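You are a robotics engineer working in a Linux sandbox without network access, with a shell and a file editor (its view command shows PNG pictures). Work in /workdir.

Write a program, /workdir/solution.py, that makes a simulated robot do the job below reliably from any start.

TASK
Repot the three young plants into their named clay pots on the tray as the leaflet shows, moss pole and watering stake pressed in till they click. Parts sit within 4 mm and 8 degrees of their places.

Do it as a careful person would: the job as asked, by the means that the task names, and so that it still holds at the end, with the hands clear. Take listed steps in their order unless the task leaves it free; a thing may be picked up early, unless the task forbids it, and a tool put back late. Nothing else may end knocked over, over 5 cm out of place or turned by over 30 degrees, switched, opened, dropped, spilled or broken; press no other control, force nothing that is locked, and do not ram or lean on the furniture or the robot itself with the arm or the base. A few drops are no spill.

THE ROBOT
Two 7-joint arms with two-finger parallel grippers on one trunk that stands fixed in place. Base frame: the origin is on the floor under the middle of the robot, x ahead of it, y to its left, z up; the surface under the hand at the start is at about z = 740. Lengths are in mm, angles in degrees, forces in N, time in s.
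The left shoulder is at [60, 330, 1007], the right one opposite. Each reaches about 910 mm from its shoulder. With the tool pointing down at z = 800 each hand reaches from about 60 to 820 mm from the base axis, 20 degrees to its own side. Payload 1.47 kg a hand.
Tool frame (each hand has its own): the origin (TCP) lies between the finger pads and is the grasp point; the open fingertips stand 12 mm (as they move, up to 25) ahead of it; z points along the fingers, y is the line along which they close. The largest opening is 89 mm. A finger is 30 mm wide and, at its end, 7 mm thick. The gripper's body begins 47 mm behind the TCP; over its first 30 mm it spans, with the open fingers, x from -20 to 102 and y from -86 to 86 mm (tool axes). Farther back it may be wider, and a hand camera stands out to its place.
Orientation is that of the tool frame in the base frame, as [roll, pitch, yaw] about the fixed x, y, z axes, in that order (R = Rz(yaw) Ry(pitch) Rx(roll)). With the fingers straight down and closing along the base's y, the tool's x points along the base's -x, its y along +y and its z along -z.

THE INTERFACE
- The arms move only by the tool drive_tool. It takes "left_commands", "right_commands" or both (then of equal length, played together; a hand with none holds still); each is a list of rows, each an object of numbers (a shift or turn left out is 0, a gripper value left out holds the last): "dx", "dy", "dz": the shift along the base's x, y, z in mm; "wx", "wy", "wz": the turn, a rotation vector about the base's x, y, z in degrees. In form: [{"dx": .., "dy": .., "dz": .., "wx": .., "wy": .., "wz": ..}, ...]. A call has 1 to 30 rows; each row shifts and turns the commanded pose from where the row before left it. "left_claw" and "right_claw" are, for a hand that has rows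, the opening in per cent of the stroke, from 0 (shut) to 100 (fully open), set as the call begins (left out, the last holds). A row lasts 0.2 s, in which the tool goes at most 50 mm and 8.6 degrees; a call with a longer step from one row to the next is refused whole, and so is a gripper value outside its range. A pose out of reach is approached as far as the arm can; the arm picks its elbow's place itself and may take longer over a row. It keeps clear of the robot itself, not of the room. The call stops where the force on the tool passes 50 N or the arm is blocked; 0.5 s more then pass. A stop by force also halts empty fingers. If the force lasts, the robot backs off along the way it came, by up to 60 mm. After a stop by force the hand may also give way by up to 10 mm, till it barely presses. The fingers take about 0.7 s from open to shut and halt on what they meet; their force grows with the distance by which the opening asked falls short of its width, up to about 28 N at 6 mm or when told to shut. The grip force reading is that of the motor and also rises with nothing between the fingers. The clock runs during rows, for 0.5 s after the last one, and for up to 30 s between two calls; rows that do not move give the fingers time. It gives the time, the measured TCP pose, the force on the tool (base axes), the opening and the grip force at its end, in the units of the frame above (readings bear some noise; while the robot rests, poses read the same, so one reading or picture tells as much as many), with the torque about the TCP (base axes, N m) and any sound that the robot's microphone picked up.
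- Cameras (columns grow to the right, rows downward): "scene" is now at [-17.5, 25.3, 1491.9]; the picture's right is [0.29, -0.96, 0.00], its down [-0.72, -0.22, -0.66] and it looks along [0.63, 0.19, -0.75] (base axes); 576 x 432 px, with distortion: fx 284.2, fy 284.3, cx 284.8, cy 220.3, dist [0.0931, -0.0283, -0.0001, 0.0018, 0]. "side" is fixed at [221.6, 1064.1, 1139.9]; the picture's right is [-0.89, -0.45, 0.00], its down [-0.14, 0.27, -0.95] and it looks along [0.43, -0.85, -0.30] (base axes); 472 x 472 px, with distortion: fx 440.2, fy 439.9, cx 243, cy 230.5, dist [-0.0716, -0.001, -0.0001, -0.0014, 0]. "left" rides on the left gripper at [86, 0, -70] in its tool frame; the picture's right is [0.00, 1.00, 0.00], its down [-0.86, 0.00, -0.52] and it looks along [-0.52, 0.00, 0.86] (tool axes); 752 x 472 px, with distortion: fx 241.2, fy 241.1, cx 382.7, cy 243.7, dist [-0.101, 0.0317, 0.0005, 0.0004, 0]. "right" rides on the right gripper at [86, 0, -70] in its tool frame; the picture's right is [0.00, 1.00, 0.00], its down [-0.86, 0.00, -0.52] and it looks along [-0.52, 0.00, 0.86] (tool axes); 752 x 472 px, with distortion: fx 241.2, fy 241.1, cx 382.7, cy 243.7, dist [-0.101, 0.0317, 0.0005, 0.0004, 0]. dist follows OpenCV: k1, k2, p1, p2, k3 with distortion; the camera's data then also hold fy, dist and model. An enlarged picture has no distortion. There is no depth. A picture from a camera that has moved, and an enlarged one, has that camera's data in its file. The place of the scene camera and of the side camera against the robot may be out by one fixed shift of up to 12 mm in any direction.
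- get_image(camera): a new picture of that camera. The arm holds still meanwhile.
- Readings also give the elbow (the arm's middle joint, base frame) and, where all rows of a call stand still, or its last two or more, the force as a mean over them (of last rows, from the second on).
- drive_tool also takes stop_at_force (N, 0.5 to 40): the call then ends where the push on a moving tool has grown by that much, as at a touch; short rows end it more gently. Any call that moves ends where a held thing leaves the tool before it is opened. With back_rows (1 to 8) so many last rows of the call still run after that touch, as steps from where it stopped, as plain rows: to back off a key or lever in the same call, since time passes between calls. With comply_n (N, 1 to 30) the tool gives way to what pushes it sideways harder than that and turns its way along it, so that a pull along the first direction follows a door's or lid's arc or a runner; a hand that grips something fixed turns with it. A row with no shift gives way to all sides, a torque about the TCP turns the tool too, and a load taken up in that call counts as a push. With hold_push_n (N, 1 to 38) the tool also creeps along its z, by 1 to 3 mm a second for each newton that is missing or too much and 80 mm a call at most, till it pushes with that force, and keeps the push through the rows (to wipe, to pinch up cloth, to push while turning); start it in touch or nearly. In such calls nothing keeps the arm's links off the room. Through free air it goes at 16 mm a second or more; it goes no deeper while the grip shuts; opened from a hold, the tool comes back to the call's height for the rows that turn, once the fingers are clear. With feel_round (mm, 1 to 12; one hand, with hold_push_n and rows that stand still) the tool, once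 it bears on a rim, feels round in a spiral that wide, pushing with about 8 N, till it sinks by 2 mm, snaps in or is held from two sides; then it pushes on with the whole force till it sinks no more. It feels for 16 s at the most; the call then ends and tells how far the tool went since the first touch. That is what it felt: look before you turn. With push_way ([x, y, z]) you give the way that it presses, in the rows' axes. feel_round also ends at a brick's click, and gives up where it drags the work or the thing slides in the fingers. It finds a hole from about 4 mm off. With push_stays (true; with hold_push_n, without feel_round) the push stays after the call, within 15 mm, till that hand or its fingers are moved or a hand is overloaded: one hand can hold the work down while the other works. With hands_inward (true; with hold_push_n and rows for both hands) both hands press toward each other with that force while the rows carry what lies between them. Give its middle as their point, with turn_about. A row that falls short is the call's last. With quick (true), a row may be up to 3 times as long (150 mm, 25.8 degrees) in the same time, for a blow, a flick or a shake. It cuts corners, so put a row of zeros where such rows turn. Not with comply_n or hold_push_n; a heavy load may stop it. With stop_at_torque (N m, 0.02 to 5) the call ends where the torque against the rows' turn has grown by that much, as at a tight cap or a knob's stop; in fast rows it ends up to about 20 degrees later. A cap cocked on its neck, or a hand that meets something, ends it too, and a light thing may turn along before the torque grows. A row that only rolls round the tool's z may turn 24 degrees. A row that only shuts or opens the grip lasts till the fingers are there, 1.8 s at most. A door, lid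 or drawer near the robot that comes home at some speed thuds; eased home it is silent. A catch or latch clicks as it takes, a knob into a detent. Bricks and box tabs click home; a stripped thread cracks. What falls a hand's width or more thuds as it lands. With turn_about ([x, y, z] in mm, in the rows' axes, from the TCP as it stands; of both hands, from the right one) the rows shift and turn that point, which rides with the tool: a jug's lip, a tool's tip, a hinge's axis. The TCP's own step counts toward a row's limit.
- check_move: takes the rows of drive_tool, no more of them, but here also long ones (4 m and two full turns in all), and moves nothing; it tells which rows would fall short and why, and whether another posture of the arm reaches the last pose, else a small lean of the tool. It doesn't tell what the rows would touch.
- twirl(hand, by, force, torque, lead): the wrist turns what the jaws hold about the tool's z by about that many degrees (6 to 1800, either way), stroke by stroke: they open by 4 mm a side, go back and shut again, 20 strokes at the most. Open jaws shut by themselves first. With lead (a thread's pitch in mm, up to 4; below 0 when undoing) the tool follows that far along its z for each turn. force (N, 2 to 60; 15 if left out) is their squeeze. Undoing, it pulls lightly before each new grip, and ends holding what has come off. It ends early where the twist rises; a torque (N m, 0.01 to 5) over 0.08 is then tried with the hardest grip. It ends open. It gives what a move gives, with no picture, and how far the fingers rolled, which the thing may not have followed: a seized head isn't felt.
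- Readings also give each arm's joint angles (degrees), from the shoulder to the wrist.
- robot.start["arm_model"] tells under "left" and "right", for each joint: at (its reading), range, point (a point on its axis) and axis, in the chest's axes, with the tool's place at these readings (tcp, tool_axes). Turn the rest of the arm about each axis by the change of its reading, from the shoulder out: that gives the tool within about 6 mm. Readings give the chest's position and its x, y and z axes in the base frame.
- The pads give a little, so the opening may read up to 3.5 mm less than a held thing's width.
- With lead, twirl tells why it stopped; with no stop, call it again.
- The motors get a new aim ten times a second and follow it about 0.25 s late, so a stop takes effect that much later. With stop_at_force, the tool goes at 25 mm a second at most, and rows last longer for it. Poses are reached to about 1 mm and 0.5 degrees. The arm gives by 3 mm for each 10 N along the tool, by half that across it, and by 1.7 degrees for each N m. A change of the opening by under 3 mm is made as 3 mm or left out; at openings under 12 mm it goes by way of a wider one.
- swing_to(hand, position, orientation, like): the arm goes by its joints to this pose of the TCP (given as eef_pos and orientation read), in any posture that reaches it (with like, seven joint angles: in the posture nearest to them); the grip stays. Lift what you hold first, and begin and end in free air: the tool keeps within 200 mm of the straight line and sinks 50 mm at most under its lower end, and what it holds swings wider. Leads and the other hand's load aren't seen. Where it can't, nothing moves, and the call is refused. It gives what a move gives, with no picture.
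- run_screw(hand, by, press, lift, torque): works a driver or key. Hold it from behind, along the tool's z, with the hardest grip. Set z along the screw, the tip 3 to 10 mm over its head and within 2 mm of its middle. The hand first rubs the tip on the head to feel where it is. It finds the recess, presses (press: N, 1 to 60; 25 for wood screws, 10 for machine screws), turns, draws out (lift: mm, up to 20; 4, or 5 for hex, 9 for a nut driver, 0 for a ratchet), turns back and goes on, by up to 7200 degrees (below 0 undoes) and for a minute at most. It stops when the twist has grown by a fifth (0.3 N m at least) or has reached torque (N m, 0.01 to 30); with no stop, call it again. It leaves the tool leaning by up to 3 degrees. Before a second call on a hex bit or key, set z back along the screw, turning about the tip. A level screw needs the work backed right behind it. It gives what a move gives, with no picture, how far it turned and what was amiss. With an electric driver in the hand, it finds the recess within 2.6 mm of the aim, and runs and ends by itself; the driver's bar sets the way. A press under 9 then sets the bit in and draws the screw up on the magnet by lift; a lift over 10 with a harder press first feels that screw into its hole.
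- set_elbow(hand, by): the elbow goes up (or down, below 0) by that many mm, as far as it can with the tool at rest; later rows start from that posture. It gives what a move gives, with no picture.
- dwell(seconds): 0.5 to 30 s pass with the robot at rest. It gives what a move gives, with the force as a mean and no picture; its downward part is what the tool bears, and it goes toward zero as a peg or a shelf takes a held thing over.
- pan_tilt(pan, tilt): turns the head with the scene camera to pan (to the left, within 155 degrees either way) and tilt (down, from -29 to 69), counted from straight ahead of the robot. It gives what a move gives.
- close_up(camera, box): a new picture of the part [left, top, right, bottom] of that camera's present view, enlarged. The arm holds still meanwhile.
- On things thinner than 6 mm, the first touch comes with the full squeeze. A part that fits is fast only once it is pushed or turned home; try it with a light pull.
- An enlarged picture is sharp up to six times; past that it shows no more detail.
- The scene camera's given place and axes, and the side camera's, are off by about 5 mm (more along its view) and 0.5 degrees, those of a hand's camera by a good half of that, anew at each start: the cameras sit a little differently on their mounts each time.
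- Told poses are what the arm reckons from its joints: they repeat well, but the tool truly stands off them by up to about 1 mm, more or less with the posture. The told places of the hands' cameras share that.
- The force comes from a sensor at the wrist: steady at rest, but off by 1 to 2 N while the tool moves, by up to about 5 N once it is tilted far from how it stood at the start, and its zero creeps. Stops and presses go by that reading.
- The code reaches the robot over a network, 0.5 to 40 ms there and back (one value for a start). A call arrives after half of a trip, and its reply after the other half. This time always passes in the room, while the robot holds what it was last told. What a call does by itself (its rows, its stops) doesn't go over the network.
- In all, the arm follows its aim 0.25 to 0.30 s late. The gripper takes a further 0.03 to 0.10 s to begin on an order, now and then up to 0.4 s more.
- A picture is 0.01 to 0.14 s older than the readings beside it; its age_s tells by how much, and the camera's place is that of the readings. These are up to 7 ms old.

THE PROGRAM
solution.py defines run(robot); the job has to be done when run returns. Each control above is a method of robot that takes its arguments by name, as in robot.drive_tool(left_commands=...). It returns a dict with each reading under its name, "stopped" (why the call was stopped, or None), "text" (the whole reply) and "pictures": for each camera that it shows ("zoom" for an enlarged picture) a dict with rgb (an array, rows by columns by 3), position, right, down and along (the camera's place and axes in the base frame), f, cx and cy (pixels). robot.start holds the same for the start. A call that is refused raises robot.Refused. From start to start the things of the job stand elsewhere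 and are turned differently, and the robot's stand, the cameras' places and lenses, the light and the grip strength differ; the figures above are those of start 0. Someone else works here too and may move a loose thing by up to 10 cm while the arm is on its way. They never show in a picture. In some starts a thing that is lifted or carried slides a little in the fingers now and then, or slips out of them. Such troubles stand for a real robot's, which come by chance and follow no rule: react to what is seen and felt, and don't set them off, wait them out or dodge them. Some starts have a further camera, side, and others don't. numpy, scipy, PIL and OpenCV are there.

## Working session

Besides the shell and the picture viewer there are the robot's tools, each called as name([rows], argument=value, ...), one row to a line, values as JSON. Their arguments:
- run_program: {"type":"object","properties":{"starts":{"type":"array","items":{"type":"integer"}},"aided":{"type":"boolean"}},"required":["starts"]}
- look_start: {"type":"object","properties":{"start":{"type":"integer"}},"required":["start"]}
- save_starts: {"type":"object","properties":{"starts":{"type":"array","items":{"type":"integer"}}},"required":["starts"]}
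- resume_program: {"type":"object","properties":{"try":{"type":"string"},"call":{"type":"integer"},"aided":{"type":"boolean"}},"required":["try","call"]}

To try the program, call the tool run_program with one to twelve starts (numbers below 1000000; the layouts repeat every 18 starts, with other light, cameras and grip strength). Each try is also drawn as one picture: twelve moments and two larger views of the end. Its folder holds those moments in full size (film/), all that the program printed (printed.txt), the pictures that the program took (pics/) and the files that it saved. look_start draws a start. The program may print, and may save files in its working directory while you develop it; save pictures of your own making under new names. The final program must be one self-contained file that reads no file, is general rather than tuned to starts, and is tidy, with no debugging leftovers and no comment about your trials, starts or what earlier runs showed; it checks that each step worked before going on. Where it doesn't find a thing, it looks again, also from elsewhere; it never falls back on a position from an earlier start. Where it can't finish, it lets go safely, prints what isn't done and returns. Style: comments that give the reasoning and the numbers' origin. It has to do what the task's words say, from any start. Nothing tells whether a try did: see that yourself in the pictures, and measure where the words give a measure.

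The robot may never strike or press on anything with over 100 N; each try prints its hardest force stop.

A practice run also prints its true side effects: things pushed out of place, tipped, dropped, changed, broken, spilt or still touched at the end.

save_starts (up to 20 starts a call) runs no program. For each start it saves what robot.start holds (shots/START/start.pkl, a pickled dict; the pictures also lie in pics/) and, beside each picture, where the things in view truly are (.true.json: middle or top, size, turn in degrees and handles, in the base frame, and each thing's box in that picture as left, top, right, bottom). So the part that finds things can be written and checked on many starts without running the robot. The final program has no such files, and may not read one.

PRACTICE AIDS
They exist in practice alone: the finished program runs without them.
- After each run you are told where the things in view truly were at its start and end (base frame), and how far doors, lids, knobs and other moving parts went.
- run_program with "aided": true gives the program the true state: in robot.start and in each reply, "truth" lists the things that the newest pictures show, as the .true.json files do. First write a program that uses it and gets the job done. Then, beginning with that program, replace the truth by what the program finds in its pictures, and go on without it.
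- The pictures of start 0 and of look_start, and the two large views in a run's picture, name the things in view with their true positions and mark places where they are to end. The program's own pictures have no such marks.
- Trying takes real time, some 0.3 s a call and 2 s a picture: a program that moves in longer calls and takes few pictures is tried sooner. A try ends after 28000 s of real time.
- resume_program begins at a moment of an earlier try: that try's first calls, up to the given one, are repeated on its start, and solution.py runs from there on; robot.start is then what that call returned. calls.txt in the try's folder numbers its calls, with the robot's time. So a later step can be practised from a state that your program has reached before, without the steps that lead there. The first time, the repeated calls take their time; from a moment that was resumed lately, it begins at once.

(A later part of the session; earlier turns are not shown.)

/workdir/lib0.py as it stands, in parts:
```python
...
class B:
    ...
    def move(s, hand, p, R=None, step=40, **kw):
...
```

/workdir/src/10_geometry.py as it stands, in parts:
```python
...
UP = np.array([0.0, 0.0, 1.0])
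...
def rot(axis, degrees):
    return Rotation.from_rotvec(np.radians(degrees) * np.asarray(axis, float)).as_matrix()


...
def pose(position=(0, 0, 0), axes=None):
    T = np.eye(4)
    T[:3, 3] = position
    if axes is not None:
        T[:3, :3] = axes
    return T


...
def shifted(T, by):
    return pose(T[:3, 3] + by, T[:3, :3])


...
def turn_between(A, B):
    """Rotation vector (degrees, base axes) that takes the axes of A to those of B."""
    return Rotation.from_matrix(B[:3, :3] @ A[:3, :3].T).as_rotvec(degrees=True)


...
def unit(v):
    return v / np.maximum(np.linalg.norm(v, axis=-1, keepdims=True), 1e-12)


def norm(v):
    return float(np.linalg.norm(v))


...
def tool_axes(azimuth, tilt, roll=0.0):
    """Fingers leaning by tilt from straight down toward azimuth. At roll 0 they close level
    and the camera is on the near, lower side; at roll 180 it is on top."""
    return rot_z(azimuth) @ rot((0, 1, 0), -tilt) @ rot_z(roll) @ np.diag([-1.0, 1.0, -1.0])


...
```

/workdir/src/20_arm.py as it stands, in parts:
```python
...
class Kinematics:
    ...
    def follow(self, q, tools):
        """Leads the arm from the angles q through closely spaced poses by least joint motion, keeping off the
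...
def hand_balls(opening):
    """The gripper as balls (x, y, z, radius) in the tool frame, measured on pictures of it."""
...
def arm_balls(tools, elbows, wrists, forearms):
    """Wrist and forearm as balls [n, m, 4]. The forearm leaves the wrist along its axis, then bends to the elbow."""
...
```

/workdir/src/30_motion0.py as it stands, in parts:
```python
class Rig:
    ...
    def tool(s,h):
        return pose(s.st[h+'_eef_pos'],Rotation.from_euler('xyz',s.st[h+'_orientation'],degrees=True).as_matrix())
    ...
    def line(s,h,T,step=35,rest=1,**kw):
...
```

```bash
cd /workdir; cat > src/60_routes.py <<'E'


# ---------------------------------------------------------------- routes

class Space:
    """What a hand and its load have to keep clear of: a cloud of surface points, and the bench."""

    def __init__(self, clouds, bench):
        self.tree = cKDTree(np.vstack(clouds), balanced_tree=False)
        self.bench = bench

    def gaps(self, balls, floor=True):
        """The least gap for each set of balls [n, m, 4]; gaps over 40 mm all count as 40."""
        centres, radii = balls[..., :3], balls[..., 3]
        gap = np.full(radii.shape, 40.0)
        for part, widest in ((radii <= 14, 14), (radii > 14, 62)):
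            if part.any():
                gap[part] = self.tree.query(centres[part], distance_upper_bound=widest + 40)[0] - radii[part]
        if floor:
            gap = np.minimum(gap, centres[..., 2] - radii - self.bench)
        return np.minimum(gap.min(-1), 40.0)


def placed(tools, balls):
    tools = np.asarray(tools).reshape(-1, 4, 4)
    centres = np.einsum("nij,mj->nmi", tools[:, :3, :3], balls[:, :3]) + tools[:, None, :3, 3]
    return np.concatenate([centres, np.broadcast_to(balls[None, :, 3:], centres.shape[:2] + (1,))], -1)


class Leg:
    """A straight move. A level leg turns about the vertical, which keeps a load upright; any other
    turns the fingers' direction the short way and rolls about it. laps adds whole turns."""

    def __init__(self, start, end, level=False, laps=0):
        self.start, self.end, self.level = start, end, level
        A, B = start[:3, :3], end[:3, :3]
        self.axis = UP if level else A[:, 2]
        moved = B @ A.T @ self.axis
        cross = np.cross(self.axis, moved)
        self.swing = unit(cross) * np.arctan2(norm(cross), self.axis @ moved)
        rest = Rotation.from_rotvec(-self.swing).as_matrix() @ B @ A.T
        self.twist = Rotation.from_matrix(rest).as_rotvec() @ self.axis + 2 * np.pi * laps
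        self.length = norm(end[:3, 3] - start[:3, 3])
        self.angle = np.degrees(np.hypot(self.twist, norm(self.swing)))

    def at(self, shares):
        shares = np.asarray(shares, float)[:, None]
        turn = Rotation.from_rotvec(shares * self.swing) * Rotation.from_rotvec(shares * self.twist * self.axis)
        tools = np.tile(np.eye(4), (len(shares), 1, 1))
        tools[:, :3, :3] = turn.as_matrix() @ self.start[:3, :3]
        tools[:, :3, 3] = self.start[:3, 3] + shares * (self.end[:3, 3] - self.start[:3, 3])
        return tools

    def steps(self, shift=14.0, turn=4.0):
        count = int(max(1, np.ceil(self.length / shift), np.ceil(self.angle / turn)))
        return self.at(np.arange(1, count + 1) / count)

    def paced(self, shift, turn):
        """One pose a row, the first and last rows shorter so that nothing is jerked."""
        need = max(self.length / shift, self.angle / turn, 0.01)
        count = int(np.ceil(need + 1)) if need > 1 else 1 + (need > 0.4)
        pace = np.minimum(1.0, np.minimum(np.arange(count) + 1, count - np.arange(count)) / 2)
        return self.at(np.cumsum(pace) / pace.sum())

    def effort(self):
        return np.hypot(self.length, 4 * self.angle) + 40


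def chain_of(poses, level=False):
    return [Leg(a, b, level) for a, b in zip(poses, poses[1:])]


class Router:
    """Finds legs from the arm's present angles to a goal, clear of the space, after which the arm can
    still follow the poses in then."""

    MARGIN = 14.0

    def __init__(self, kinematics, space, balls, q, start, goal, then=(), level=False):
        self.kinematics, self.space, self.balls, self.level = kinematics, space, balls, level
        self.q, self.start, self.goal = q, start, goal
        self.then = [tool for leg in chain_of([goal, *then], level) for tool in leg.steps()]
        self.ends = [(T[:3, 3], space.gaps(placed(T, balls))[0]) for T in (start, goal)]

    def walk(self, q, leg):
        """The arm's angles after the leg, or None. The margin is asked in full only away from the two ends."""
        tools = leg.steps()
        need = np.full(len(tools), self.MARGIN)
        for position, gap in self.ends:
            need = np.minimum(need, gap - 1.5 + 0.12 * np.linalg.norm(tools[:, :3, 3] - position, axis=1))
        trail = self.kinematics.follow(q, tools)
        if trail is None or np.any(self.space.gaps(placed(tools, self.balls)) < need):
            return None
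        angles, elbows, wrists, forearms = trail
        stretched = np.linalg.norm(wrists - self.kinematics.shoulder, axis=1) > self.kinematics.stretch - 2.5
        if stretched.any() or np.any(self.space.gaps(arm_balls(tools, elbows, wrists, forearms)) < np.minimum(need, 8)):
            return None
        return angles[-1]

    def works(self, legs, q=None):
        q = self.q if q is None else q
        for leg in legs:
            q = self.walk(q, leg)
            if q is None:
                return False
        return not self.then or self.kinematics.follow(q, self.then) is not None

    def ways_round(self, start, end):
        legs = [Leg(start, end, self.level, laps) for laps in (0, 1, -1)]
        return sorted((leg for leg in legs if abs(leg.twist) < np.radians(350)), key=Leg.effort)

    def plain_routes(self):
        """Straight, or up, across and down, the way across also bowed toward the shoulder."""
        start, goal, routes = self.start, self.goal, []
        top = max(start[2, 3], goal[2, 3])
        for whole in self.ways_round(start, goal):
            routes.append([whole])
            for height in top + np.array([0, 35, 70, 110, 150, 200, 250]):
                if height > max(top, 1190):
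                    continue
                for rise in (True, False):
                    a = shifted(start, (0, 0, height - start[2, 3])) if rise else start
                    for sink in (True, False):
                        b = shifted(goal, (0, 0, height - goal[2, 3])) if sink else goal
                        for bow in (0, 70, 150):
                            middle = whole.at([0.5])[0]
                            middle[2, 3] = height
                            middle[:2, 3] += bow * unit(self.kinematics.shoulder[:2] - middle[:2, 3])
                            if bow or not (rise and sink):
                                across = chain_of([a, middle, b], self.level)
                            else:
                                across = [Leg(a, b, self.level, round((whole.twist - Leg(a, b, self.level).twist) / 6.28))]
                            legs = [Leg(start, a), *across, Leg(b, goal)]
                            routes.append([leg for leg in legs if leg.length > 0.5 or leg.angle > 0.2])
        return sorted(routes, key=lambda legs: sum(leg.effort() for leg in legs))

    def grown_route(self, rounds):
        """A random tree of legs from the start, tried against the goal from each new end."""
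        random = np.random.default_rng(0)
        ends = [(self.start, self.q, [])]
        wholes = self.ways_round(self.start, self.goal)
        over_goal = [shifted(self.goal, by) for by in
                     (70 * UP, 140 * UP, -90 * self.goal[:3, 2], 60 * UP - 60 * self.goal[:3, 2])]
        for _ in range(rounds):
            T, q, legs = ends[random.integers(len(ends))] if random.random() < 0.7 else ends[0]
            via = wholes[random.integers(len(wholes))].at([random.uniform(-0.1, 1.1)])[0]
            if random.random() < 0.3:
                via = T.copy()
            via[:3, 3] += random.normal((-40, 0, 60), (70, 70, 70))
            if not self.level:
                via[:3, :3] = rot(unit(random.normal(size=3)), random.uniform(0, 30)) @ via[:3, :3]
            leg = Leg(T, via, self.level)
            q = self.walk(q, leg) if via[0, 3] > 230 else None
            if q is None:
                continue
            ends.append((via, q, legs + [leg]))
            last = over_goal[random.integers(len(over_goal))]
            for rest in ([[way] for way in self.ways_round(via, self.goal)]
                         + [[way, Leg(last, self.goal)] for way in self.ways_round(via, last)]):
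                if self.works(rest, q):
                    return self.shortened(legs + [leg] + rest)
        return None

    def shortened(self, legs):
        for k in range(len(legs) - 1):
            for way in self.ways_round(legs[k].start, legs[k + 1].end):
                if self.works(legs[:k] + [way] + legs[k + 2:]):
                    return self.shortened(legs[:k] + [way] + legs[k + 2:])
        return legs

    def find(self, rounds=500):
        return next((legs for legs in self.plain_routes() if self.works(legs)), None) or self.grown_route(rounds)
E
cat > collect_tail.py <<'E'

import pickle
def run(robot):
    g=Rig(robot); data=[]
    xs,ys=np.meshgrid(np.arange(330,1000,8.),np.arange(-700,800,8.))
    roof=np.c_[xs.ravel(),ys.ravel(),np.where((xs.ravel()>420)&(np.abs(ys.ravel()+100)<270)|(xs.ravel()>830),1000,845)]
    sp=Space([roof],740)
    def go(h,T):
        r=Router(g.kin[h],sp,hand_balls(88.8),np.array(g.st[h+'_joint angles']),g.tool(h),T); legs=r.find()
        if legs is None: print('no route',h,T[:3,3]); return False
        q=r.q
        for l in legs: q=r.walk(q,l)
        P=[legs[0].start]+[t for l in legs for t in l.paced(45,8)]
        rows=[dict(zip(('dx','dy','dz','wx','wy','wz'),np.r_[b[:3,3]-a[:3,3],turn_between(a,b)].tolist())) for a,b in zip(P,P[1:])]+[{}]
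        if not data: print(robot.check_move(**{h+'_commands':rows[:30]}))
        for k in range(0,len(rows),30): g.st=robot.drive_tool(**{h+'_commands':rows[k:k+30]})
        print(h,len(legs),len(rows),g.st['t'],(g.tool(h)[:3,3]-T[:3,3]).round(1),(np.array(g.st[h+'_joint angles'])-q).round(0),q.round(0),g.st['stopped'])
        return True
    def shot(tag,h,box=None):
        r=robot.get_image(camera=h) if box is None else robot.close_up(camera=h,box=box)
        if not data: print({k:v for k,v in r.items() if k not in('pictures','truth')})
        data.append(dict(tag=tag,cam=h,pic=list(r['pictures'].values())[0],tool=g.tool(h) if h in g.kin else None,truth=r.get('truth')))
    for h in ('left','right'): g.line(h,shifted(g.tool(h),(-20,0,1100-g.tool(h)[2,3])))
    for h,sg in (('right',-1),('left',1)):
        go(h,pose((450,300*sg,1120),tool_axes(0,55,180)))
        shot('cal',h); shot('calz',h,[130,200,640,471])
        if sg>0:
            go(h,pose((480,380,1130),tool_axes(0,15,90))); shot('s1',h)
            go(h,pose((540,120,1130),tool_axes(-20,20,0))); shot('s2',h)
            go(h,pose((560,200,1120),tool_axes(-30,35,-90+180))); shot('s3',h)
        else:
            go(h,pose((560,-200,1120),tool_axes(30,35,-90))); shot('s3',h)
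            go(h,pose((500,-120,1130),tool_axes(10,10,-20))); shot('s2',h)
        go(h,pose((220,660*sg,1120),tool_axes(50*sg,20,90*sg)))
    shot('scene','scene'); 
    g.st=robot.pan_tilt(pan=12,tilt=48); shot('scene2','scene')
    shot('sl','scene',[110,130,330,295]); shot('sr','scene',[260,130,480,295])
    pickle.dump(dict(start={k:v for k,v in robot.start.items()},data=data),open('data.pkl','wb'))
E
cat src/10_geometry.py src/20_arm.py src/30_motion0.py src/60_routes.py collect_tail.py > solution.py
```

```text
(no output)
```

run_program(starts=[0,11], aided=true)

```text
start 0: the program ran to its end; ended at 41 s after 26 calls; force stops 0; side effects: none; picture: runs/008_start0/film.png
truly, at the start (base frame, mm): windowsill tray middle [724.0, 231.0, 750.0], turned -90.0 degrees; terracotta windowsill pot middle [717.0, 583.0, 790.0], turned 16.0 degrees; drain disc middle [582.0, 313.0, 755.0], turned 23.0 degrees; young monstera middle [790.0, -140.0, 861.0], turned -15.0 degrees; cream windowsill pot middle [384.0, 504.0, 790.0], turned -98.0 degrees; drain disc middle [602.0, 227.0, 755.0], turned -93.0 degrees; young money tree middle [679.0, -112.0, 856.0], turned -15.0 degrees; slate windowsill pot middle [430.0, 219.0, 790.0], turned -81.0 degrees; drain disc middle [600.0, 78.0, 755.0], turned -71.0 degrees; young elephant ear middle [568.0, -81.0, 872.0], turned -15.0 degrees; moss pole middle [502.0, 93.0, 857.0], turned -94.0 degrees; watering stake middle [442.0, 97.0, 808.0], turned -94.0 degrees; cane block middle [472.0, 95.0, 759.0], turned -94.0 degrees; nursery pack middle [681.0, -102.0, 777.0], turned -105.0 degrees; cedar slat middle [525.0, -415.0, 750.0], turned -88.0 degrees; cedar slat middle [577.0, -419.0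, 750.0], turned -91.0 degrees
truly, at the end (base frame, mm): windowsill tray middle [724.0, 231.0, 750.0], turned -90.0 degrees; terracotta windowsill pot middle [717.0, 583.0, 790.0], turned 16.0 degrees; drain disc middle [582.0, 313.0, 755.0], turned 23.0 degrees; young monstera middle [790.0, -140.0, 861.0], turned -15.0 degrees; cream windowsill pot middle [384.0, 504.0, 790.0], turned -98.0 degrees; drain disc middle [602.0, 227.0, 755.0], turned -93.0 degrees; young money tree middle [679.0, -112.0, 856.0], turned -15.0 degrees; slate windowsill pot middle [430.0, 219.0, 790.0], turned -81.0 degrees; drain disc middle [600.0, 78.0, 755.0], turned -71.0 degrees; young elephant ear middle [568.0, -81.0, 872.0], turned -15.0 degrees; moss pole middle [502.0, 93.0, 857.0], turned -94.0 degrees; watering stake middle [442.0, 97.0, 808.0], turned -94.0 degrees
ot_top_z': [748.0, 973.0]}, {'name': 'cream windowsill pot', 'centre': [384.0, 504.0, 790.0], 'size': [110.0, 110.0, 101.0], 'yaw': -98.0, 'tilt': 0, 'foot_top_z': [740.0, 841.0]}, {'name': 'drain disc', 'centre': [602.0, 227.0, 755.0], 'size': [56.0, 56.0, 31.0], 'yaw': -93.0, 'tilt': 0, 'foot_top_z': [740.0, 771.0]}, {'name': 'young money tree', 'centre': [679.0, -112.0, 856.0], 'size': [104.0, 102.0, 217.0], 'yaw': -15.0, 'tilt': 0, 'foot_top_z': [748.0, 965.0]}, {'name': 'slate windowsill pot', 'centre': [430.0, 219.0, 790.0], 'size': [110.0, 110.0, 101.0], 'yaw': -81.0, 'tilt': 0, 'foot_top_z': [740.0, 841.0]}, {'name': 'drain disc', 'centre': [600.0, 78.0, 755.0], 'size': [56.0, 56.0, 31.0], 'yaw': -71.0, 'tilt': 0, 'foot_top_z': [740.0, 771.0]}, {'name': 'young elephant ear', 'centre': [568.0, -81.0, 872.0], 'size': [82.0, 100.0, 249.0], 'yaw': -15.0, 'tilt': 0, 'foot_top_z': [748.0, 997.0]}, {'name':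 'moss pole', 'centre': [502.0, 93.0, 857.0], 'size': [25.0, 25.0, 222.0], 'yaw': -94.0, 'tilt': 0, 'foot_top_z': [746.0, 968.0]}, {'name': 'watering stake', 'centre': [442.0, 97.0, 808.0], 'size': [28.0, 28.0, 124.0], 'yaw': -94.0, 'tilt': 0, 'foot_top_z': [746.0, 870.0]}, {'name': 'cane block', 'centre': [472.0, 95.0, 759.0], 'size': [60.0, 116.0, 38.0], 'yaw': -94.0, 'tilt': 0, 'foot_top_z': [740.0, 778.0]}, {'name': 'nursery pack', 'centre': [681.0, -102.0, 777.0], 'size': [93.0, 321.0, 75.0], 'yaw': -105.0, 'tilt': 0, 'foot_top_z': [740.0, 815.0]}], 'pictures': {}}
right 1 26 8.3 [ 1.3  1.1 -1.3] [ 0.  0. -0. -0. -0.  0.  0.] [ 17. -54. -13. 158. -37.  23.  32.] None
{'stopped': None, 'text': 'taken', 'taken': ''}
right 1 17 12.4 [-1.  -0.3  0. ] [-0. -0.  0.  0.  0. -0. -0.] [ 80. -34. -56. 121. -31.  46. -84.] None
right 1 10 15.0 [ 0.1 -0.4  0.6] [ 0.  0. -0. -0.  0.  0. -0.] [ 106.  -18.  -67.   98.  -22.   81. -129.] None
right 1 19 19.5 [-0.2  0.8 -0.1] [ 0. -0.  0.  0. -0.  0.  0.] [ 24. -74. -40. 125. -56. 100. -55.] None
left 1 26 25.3 [ 1.   1.4 -1. ] [ 0.  0. -0. -0. -0. -0.  0.] [ -4. -54.  10. 160.  10.  19.  -2.] None
left 1 15 28.9 [-0.4 -1.2 -0.5] [ 0. -0. -0.  0. -0. -0.  0.] [ 17. -24. -19. 116.  -8.  71. -90.] None
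left 1 16 32.8 [-0.5 -0.1 -1. ] [-2. -0.  1.  0.  0. -0. -0.] [  44.   -7.  -18.  104.   -5.   63. -173.] None
left 1 13 36.0 [1.  0.6 0.5] [-1.  0.  1. -0.  1.  0. -0.] [  32.  -17.  -18.  123.    7.   40. -111.] None
left 1 15 39.6 [0.  0.  0.8] [ 1. -0. -0. -0. -0.  1.  0.] [-18. -46. -31. 129. -25.  72. -82.] None

start 11: the program ran to its end; ended at 40 s after 26 calls; force stops 0; side effects: none; picture: runs/008_start11/film.png
truly, at the start (base frame, mm): windowsill tray middle [732.0, 72.0, 750.0], turned 88.0 degrees; terracotta windowsill pot middle [654.0, 480.0, 790.0], turned 93.0 degrees; drain disc middle [666.0, 358.0, 755.0], turned 169.0 degrees; young monstera middle [791.0, -233.0, 861.0], turned -4.0 degrees; cream windowsill pot middle [508.0, 479.0, 790.0], turned -5.0 degrees; drain disc middle [484.0, 162.0, 755.0], turned 140.0 degrees; young money tree middle [677.0, -226.0, 856.0], turned -4.0 degrees; slate windowsill pot middle [553.0, 330.0, 790.0], turned -171.0 degrees; drain disc middle [513.0, 64.0, 755.0], turned 62.0 degrees; young elephant ear middle [562.0, -216.0, 872.0], turned -4.0 degrees; moss pole middle [571.0, -90.0, 857.0], turned -76.0 degrees; watering stake middle [513.0, -105.0, 808.0], turned -76.0 degrees; cedar slat middle [525.0, -515.0, 750.0], turned -88.0 degrees; cedar slat middle [577.0, -519.0, 750.0], turned -91.0 degrees; nursery pack middle [677.0, -216.0, 777.0], turned -94.0 degrees; cedar slat middle [629.0, -523.0, 750.0], turned -90.0 degrees
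truly, at the end (base frame, mm): windowsill tray middle [732.0, 72.0, 750.0], turned 88.0 degrees; terracotta windowsill pot middle [654.0, 480.0, 790.0], turned 93.0 degrees; drain disc middle [666.0, 358.0, 755.0], turned 169.0 degrees; young monstera middle [791.0, -233.0, 861.0], turned -4.0 degrees; cream windowsill pot middle [508.0, 479.0, 790.0], turned -5.0 degrees; drain disc middle [484.0, 162.0, 755.0], turned 140.0 degrees; young money tree middle [677.0, -226.0, 856.0], turned -4.0 degrees; slate windowsill pot middle [553.0, 330.0, 790.0], turned -171.0 degrees; drain disc middle [513.0, 64.0, 755.0], turned 62.0 degrees; young elephant ear middle [562.0, -216.0, 872.0], turned -4.0 degrees; moss pole middle [571.0, -90.0, 857.0], turned -76.0 degrees; watering stake middle [513.0, -105.0, 808.0], turned -76.0 degrees
ot_top_z': [740.0, 771.0]}, {'name': 'young money tree', 'centre': [677.0, -226.0, 856.0], 'size': [104.0, 102.0, 217.0], 'yaw': -4.0, 'tilt': 0, 'foot_top_z': [748.0, 965.0]}, {'name': 'slate windowsill pot', 'centre': [553.0, 330.0, 790.0], 'size': [110.0, 110.0, 101.0], 'yaw': -171.0, 'tilt': 0, 'foot_top_z': [740.0, 841.0]}, {'name': 'drain disc', 'centre': [513.0, 64.0, 755.0], 'size': [56.0, 56.0, 31.0], 'yaw': 62.0, 'tilt': 0, 'foot_top_z': [740.0, 771.0]}, {'name': 'young elephant ear', 'centre': [562.0, -216.0, 872.0], 'size': [82.0, 100.0, 249.0], 'yaw': -4.0, 'tilt': 0, 'foot_top_z': [748.0, 997.0]}, {'name': 'moss pole', 'centre': [571.0, -90.0, 857.0], 'size': [25.0, 25.0, 222.0], 'yaw': -76.0, 'tilt': 0, 'foot_top_z': [746.0, 968.0]}, {'name': 'watering stake', 'centre': [513.0, -105.0, 808.0], 'size': [28.0, 28.0, 124.0], 'yaw': -76.0, 'tilt': 0, 'foot_top_z': [746.0, 870.0]}, {'name': 'cedar slat', 'centre': [525.0, -515.0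, 750.0], 'size': [200.0, 20.0, 20.0], 'yaw': -88.0, 'tilt': 0, 'foot_top_z': [740.0, 760.0]}, {'name': 'cedar slat', 'centre': [577.0, -519.0, 750.0], 'size': [200.0, 20.0, 20.0], 'yaw': -91.0, 'tilt': 0, 'foot_top_z': [740.0, 760.0]}, {'name': 'nursery pack', 'centre': [677.0, -216.0, 777.0], 'size': [93.0, 321.0, 75.0], 'yaw': -94.0, 'tilt': 0, 'foot_top_z': [740.0, 815.0]}, {'name': 'cedar slat', 'centre': [629.0, -523.0, 750.0], 'size': [200.0, 20.0, 20.0], 'yaw': -90.0, 'tilt': 0, 'foot_top_z': [740.0, 760.0]}], 'pictures': {}}
right 1 26 8.3 [-0.2 -0.5 -0.7] [-1. -0.  1.  0.  2. -0. -1.] [ 16. -54. -11. 158. -35.  23.  30.] None
{'stopped': None, 'text': 'taken', 'taken': ''}
right 1 17 12.4 [-0.7 -0.2 -1.1] [ 1. -1. -1. -0. -1.  1.  0.] [ 77. -32. -54. 122. -28.  45. -87.] None
right 1 10 15.0 [ 0.1 -0.3  0.8] [-0.  0.  0. -0.  0.  0.  0.] [ 103.  -16.  -66.   98.  -19.   80. -131.] None
right 1 19 19.4 [-0.5  0.8  0.4] [-0. -0.  0.  0. -0. -0. -0.] [ 23. -73. -40. 125. -55.  99. -56.] None
left 1 26 25.1 [ 0.8  0.7 -0.9] [ 0.  0. -0. -0. -1. -0.  1.] [ -4. -54.  10. 160.  10.  19.  -2.] None
left 1 15 28.8 [-1.  -0.6 -0.7] [ 0. -0. -0. -0. -0.  0.  0.] [ 17. -24. -19. 116.  -8.  71. -90.] None
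left 1 16 32.5 [ 0.9  0.2 -0.3] [-1.  0.  1. -0.  0.  0. -0.] [  44.   -7.  -18.  104.   -5.   63. -173.] None
left 1 13 35.7 [-0.4  0.9 -0.4] [-1.  0.  1.  0.  0.  0. -1.] [  32.  -18.  -18.  123.    7.   41. -111.] None
left 1 15 39.4 [ 0.   0.4 -0.1] [ 1. -1. -0.  0. -1. -0.  0.] [-19. -46. -31. 130. -25.  72. -82.] None
```

```bash
ls /workdir/runs/*8_start0
```

```text
calls.txt
data.pkl
film
film.png
pics
printed.txt
solution.py
```

```bash
cd /workdir && ls && ls src runs && wc -l src/*.py *.py && cat src/10_geometry.py src/20_arm.py
```

```text
a.png
b.png
ba.py
c.png
cal.pkl
calfit.py
carve.py
carved.pkl
collect_tail.py
d.png
dev.py
grip.py
kin0.py
lib0.py
m0.png
m1.png
m2.png
mont.py
pics
rect.py
runs
shots
showc.py
solution.py
src
start0
summ.py
t1.py
t2.py
t3.py
t_kin.py
tile.py
runs:
002_start0
003_start0
004_start0
005_start0
006_start0
007_start0
008_start0
008_start11

src:
10_geometry.py
20_arm.py
30_motion0.py
40_camera.py
45_fit.py
60_routes.py
   87 src/10_geometry.py
  169 src/20_arm.py
   39 src/30_motion0.py
   62 src/40_camera.py
  131 src/45_fit.py
  172 src/60_routes.py
   30 ba.py
   47 calfit.py
   34 carve.py
   38 collect_tail.py
    9 dev.py
   20 grip.py
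   21 kin0.py
   34 lib0.py
    5 mont.py
   22 rect.py
   16 showc.py
  505 solution.py
   10 summ.py
   10 t1.py
   21 t2.py
   21 t3.py
   11 t_kin.py
   15 tile.py
 1529 total
import cv2
import numpy as np
from scipy import ndimage
from scipy.optimize import least_squares
from scipy.spatial import cKDTree
from scipy.spatial.transform import Rotation

UP = np.array([0.0, 0.0, 1.0])


# ---------------------------------------------------------------- poses (4 x 4, mm)

def rot(axis, degrees):
    return Rotation.from_rotvec(np.radians(degrees) * np.asarray(axis, float)).as_matrix()


def rot_z(degrees):
    c, s = np.cos(np.radians(degrees)), np.sin(np.radians(degrees))
    return np.array([[c, -s, 0], [s, c, 0], [0, 0, 1.0]])


def pose(position=(0, 0, 0), axes=None):
    T = np.eye(4)
    T[:3, 3] = position
    if axes is not None:
        T[:3, :3] = axes
    return T


def upright(x, y, z, yaw=0.0):
    return pose((x, y, z), rot_z(yaw))


def inverse(T):
    return pose(-T[:3, :3].T @ T[:3, 3], T[:3, :3].T)


def apply(T, points):
    return np.asarray(points, float) @ T[:3, :3].T + T[:3, 3]


def shifted(T, by):
    return pose(T[:3, 3] + by, T[:3, :3])


def yaw_of(T):
    return np.degrees(np.arctan2(T[1, 0] - T[0, 1], T[0, 0] + T[1, 1]))


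def lean_of(T):
    return np.degrees(np.arccos(np.clip(T[2, 2], -1, 1)))


def turn_between(A, B):
    """Rotation vector (degrees, base axes) that takes the axes of A to those of B."""
    return Rotation.from_matrix(B[:3, :3] @ A[:3, :3].T).as_rotvec(degrees=True)


def wrap(angle, period=360.0):
    return (angle + period / 2) % period - period / 2


def unit(v):
    return v / np.maximum(np.linalg.norm(v, axis=-1, keepdims=True), 1e-12)


def norm(v):
    return float(np.linalg.norm(v))


def heading(degrees):
    return np.array([np.cos(np.radians(degrees)), np.sin(np.radians(degrees)), 0.0])


def bearing(v):
    return np.degrees(np.arctan2(v[1], v[0]))


def tool_axes(azimuth, tilt, roll=0.0):
    """Fingers leaning by tilt from straight down toward azimuth. At roll 0 they close level
    and the camera is on the near, lower side; at roll 180 it is on top."""
    return rot_z(azimuth) @ rot((0, 1, 0), -tilt) @ rot_z(roll) @ np.diag([-1.0, 1.0, -1.0])


def ring(radius, z=0.0, count=48, centre=(0, 0)):
    a = np.arange(count) * 2 * np.pi / count
    return np.c_[centre[0] + radius * np.cos(a), centre[1] + radius * np.sin(a), np.full(count, float(z))]


# ---------------------------------------------------------------- arm kinematics

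class Kinematics:
    """Closed-form inverse kinematics from robot.start["arm_model"]. With all readings at zero the
    arm stands straight up, its joints alternately along z and y, so five lengths describe it."""

    def __init__(self, model, chest):
        turn, shift = np.eye(3), np.zeros(3)
        points, axes = [], []
        for point, axis, reading in zip(np.array(model["point"]), unit(np.array(model["axis"])), model["at"]):
            points.append(turn @ point + shift)
            axes.append(turn @ axis)
            back = rot(axis, -reading)
            shift, turn = shift + turn @ (point - back @ point), turn @ back
        tcp = turn @ model["tcp"] + shift
        self.sign = np.round(np.sum(axes, axis=1))
        self.shoulder = points[0] + chest
        self.upper, self.fore, self.hand = ((b - a) * (1, 0, 1) for a, b in
                                            ((points[0], points[3]), (points[3], points[5]), (points[5], tcp)))
        self.flange = np.round(turn @ np.array(model["tool_axes"]).T)
        self.limits = np.array(model["range"], float)
        self.stretch = norm(self.upper) + norm(self.fore)

    def solve(self, tools, step=4.0):
        """All postures for n tool poses, with the last joint sampled every step degrees.
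        Gives joint angles, elbows, wrists and forearm axes [n, m, .] and a cost [n, m], inf if unusable."""
        tools = np.asarray(tools).reshape(-1, 4, 4)
        last = np.radians(np.arange(-168.0, 168.1, step))
        c, s = np.cos(last)[None, :, None], np.sin(last)[None, :, None]
        plain = tools[:, :3, :3] @ self.flange.T
        x7, y7, z6 = (plain[:, None, :, k] for k in range(3))
        x6, y6 = c * x7 - s * y7, s * x7 + c * y7
        wrist = tools[:, None, :3, 3] - self.hand[0] * x6 - self.hand[2] * z6
        span = np.linalg.norm(wrist - self.shoulder, axis=-1)
        line = (wrist - self.shoulder) / span[..., None]
        a, b = norm(self.upper), norm(self.fore)
        bend = np.arccos(np.clip((span ** 2 - a * a - b * b) / (2 * a * b), -1, 1))
        upper_angle, fore_angle = (np.arctan2(v[0], v[2]) for v in (self.upper, self.fore))
        q4 = bend + upper_angle - fore_angle
        # Angles in the plane of the arm, from the upper arm's axis: the line to the wrist, then the forearm's axis.
        line_angle = upper_angle + np.arctan2(b * np.sin(bend), a + b * np.cos(bend))
        cone = q4 - line_angle
        # The forearm's axis lies on a cone round that line and has to be square to joint 6: two swivels do that.
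        along = np.sum(y6 * line, axis=-1)
        e1 = unit(y6 - along[..., None] * line)
        e2 = np.cross(line, e1)
        swivel = -along / np.maximum(np.tan(cone) * np.sqrt(np.maximum(1 - along ** 2, 0)), 1e-9)
        usable = (np.abs(swivel) <= 1) & (span < self.stretch) & (cone < np.pi / 2)
        swivel = np.clip(swivel, -1, 1)[..., None]
        results = []
        for branch in (1, -1):
            inward = swivel * e1 + branch * np.sqrt(1 - swivel ** 2) * e2
            y3 = np.cross(line, inward)
            cl, sl = np.cos(line_angle)[..., None], np.sin(line_angle)[..., None]
            z3, x3 = cl * line - sl * inward, sl * line + cl * inward
            z5 = np.cos(cone)[..., None] * line + np.sin(cone)[..., None] * inward
            x5, x4 = np.cross(y6, z5), np.cross(y3, z5)
            q5 = np.arctan2(np.sum(x5 * y3, -1), np.sum(x5 * x4, -1))
            q6 = np.arctan2(np.sum(z6 * x5, -1), np.sum(z6 * z5, -1))
            for lean in (1, -1):
                q1 = np.arctan2(lean * z3[..., 1], lean * z3[..., 0])
                q2 = lean * np.arccos(np.clip(z3[..., 2], -1, 1))
                q3 = np.arctan2(lean * y3[..., 2], -lean * x3[..., 2])
                q = np.degrees(np.stack([q1, q2, q3, q4, q5, q6, last + 0 * q1], -1)) * self.sign
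                elbow = self.shoulder + self.upper[0] * x3 + self.upper[2] * z3
                margin = np.minimum(q - self.limits[:, 0], self.limits[:, 1] - q).min(-1)
                # Elbow up (its plane near upright), joints off their stops, and some reach in hand.
                level = unit(np.cross(UP, line))
                swung = np.degrees(np.arccos(np.clip(np.sum(y3 * level, -1), -1, 1)))
                spare = self.stretch - span
                cost = ((swung / 40) ** 2 + (np.maximum(35 - margin, 0) / 15) ** 2
                        + (np.maximum(45 - spare, 0) / 22) ** 2 + (q[..., 0] / 200) ** 2)
                good = usable & (margin > 8) & (spare > 4) & (swung < 85) & (q[..., 5] > -60)
                results.append((q, elbow, wrist, z5, np.where(good, cost, np.inf)))
        return [np.concatenate(part, axis=1) for part in zip(*results)]

    def best(self, tools):
        """The most comfortable posture for each tool pose: (angles, elbow, wrist, forearm axis, cost)."""
        parts = self.solve(tools)
        pick = np.argmin(parts[-1], axis=1)
        return [part[np.arange(len(pick)), pick] for part in parts]

    def chain(self, q):
        """Tool pose, and a point on each joint's axis and its direction, for the joint angles q."""
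        turn, axes = np.eye(3), []
        for k, angle in enumerate(np.radians(q) * self.sign):
            c, s = np.cos(angle), np.sin(angle)
            axes.append(turn[:, 1 if k % 2 else 2])
            turn = turn @ (np.array([[c, 0, s], [0, 1, 0], [-s, 0, c]]) if k % 2 else
                           np.array([[c, -s, 0], [s, c, 0], [0, 0, 1]]))
            if k == 2:
                elbow = self.shoulder + turn @ self.upper
            elif k == 3:
                wrist = elbow + turn @ self.fore
            elif k == 5:
                tcp = wrist + turn @ self.hand
        points = np.array([self.shoulder] * 3 + [elbow, wrist, wrist, tcp])
        return pose(tcp, turn @ self.flange), points, np.array(axes)

    def follow(self, q, tools):
        """Leads the arm from the angles q through closely spaced poses by least joint motion, keeping off the
        stops, as the robot does. Gives angles, elbows, wrists and forearm axes, or None if it can't follow."""
        q, trail = np.array(q, float), []
        for target in tools:
            before = q
            for _ in range(8):
                T, points, axes = self.chain(q)
                skew = target[:3, :3] @ T[:3, :3].T
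                error = np.r_[(target[:3, 3] - T[:3, 3]) / 300, (skew - skew.T)[(2, 0, 1), (1, 2, 0)] / 2]
                if norm(error) < 0.002:
                    break
                lever = (T[:3, 3] - points) / 300
                swept = axes[:, (1, 2, 0)] * lever[:, (2, 0, 1)] - axes[:, (2, 0, 1)] * lever[:, (1, 2, 0)]
                slope = np.c_[swept, axes].T * self.sign
                solver = slope.T @ np.linalg.inv(slope @ slope.T + 1e-4 * np.eye(6))
                away = 0.15 * (np.maximum(self.limits[:, 0] + 20 - q, 0) - np.maximum(q + 20 - self.limits[:, 1], 0))
                q = q + np.degrees(solver @ error) + away - solver @ (slope @ away)
            else:
                return None
            if np.abs(q - before).max() > 30 or np.any(q < self.limits[:, 0] - 1) or np.any(q > self.limits[:, 1] + 1):
                return None
            trail.append((q, points[3], points[4], axes[4]))
        return [np.array(part) for part in zip(*trail)]


# ---------------------------------------------------------------- the hand's shape

def tip_reach(opening):
    """How far the fingertips stand ahead of the TCP: the linkage swings them from 24.5 (shut) to 12 (open)."""
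    return 24.5 - 12.5 * (max(opening - 12.0, 0.0) / 76.8) ** 2


def hand_balls(opening):
    """The gripper as balls (x, y, z, radius) in the tool frame, measured on pictures of it."""
    half, tip = opening / 2, tip_reach(opening)

    def block(xs, ys, zs, radius):
        return [(x, y, z, radius) for x in xs for y in ys for z in zs]

    def rod(start, end, radius, count):
        return [(*point, radius) for point in np.linspace(start, end, count)]

    share = np.clip((opening - 10) / 79, 0, 1)
    knuckle, corner = (half + 12, tip - 47), (51.5 + 28.5 * share ** 0.8, -45.5 - 25.5 * share)
    bend = (half + 27, tip - 63)
    side = (block(np.linspace(-11.5, 11.5, 5), [half + 3.5], tip - np.linspace(3.5, 38, 7), 3.5)
            + block((-4, 4), [half + 10], tip - np.linspace(14, 38, 5), 4)
            + [ball for x in (-7, 7) for ball in rod((x, *knuckle), (x, 10 + 0.55 * half, -50), 8, 4)]
            + rod((0, *knuckle), (0, *bend), 7.5, 3) + rod((0, *bend), (0, *corner), 7, 4)
            + rod((0, *corner), (0, 48, corner[1] - 14), 7, 4)
            + block((-14, 15), (0, 14, 28, 41), [-57], 10) + block([0], (0, 14, 27), [-73], 26)
            + block((-16, 17), [39], (-75, -95, -115), 13) + block([0], (0, 21), [-103], 32)
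            + block([0], (0, 14), [-135], 38) + block((-47, -38), [8], (-95, -113), 13)
            + block((83, 99), [7], (-78, -90), 12) + rod((40, 0, -124), (80, 0, -96), 8, 5)
            + rod((0, 0, -165), (0, 0, -250), 42, 4) + [(0, 46, -171, 12)])
    side = np.array(side)
    return np.vstack([side, side[side[:, 1] > 0] * (1, -1, 1, 1)])


def arm_balls(tools, elbows, wrists, forearms):
    """Wrist and forearm as balls [n, m, 4]. The forearm leaves the wrist along its axis, then bends to the elbow."""
    neck = tools[:, :3, 3] - 235 * tools[:, :3, 2]
    bend = wrists - 150 * forearms
    parts = [(a + share * (b - a), radius) for a, b, radius, shares in
             ((neck, wrists, 52, (0.5, 1)), (wrists, bend, 55, (0.33, 0.67, 1)), (bend, elbows, 62, (0.25, 0.5, 0.75, 1)))
             for share in shares]
    return np.stack([np.c_[centre, np.full(len(centre), radius)] for centre, radius in parts], 1)
```

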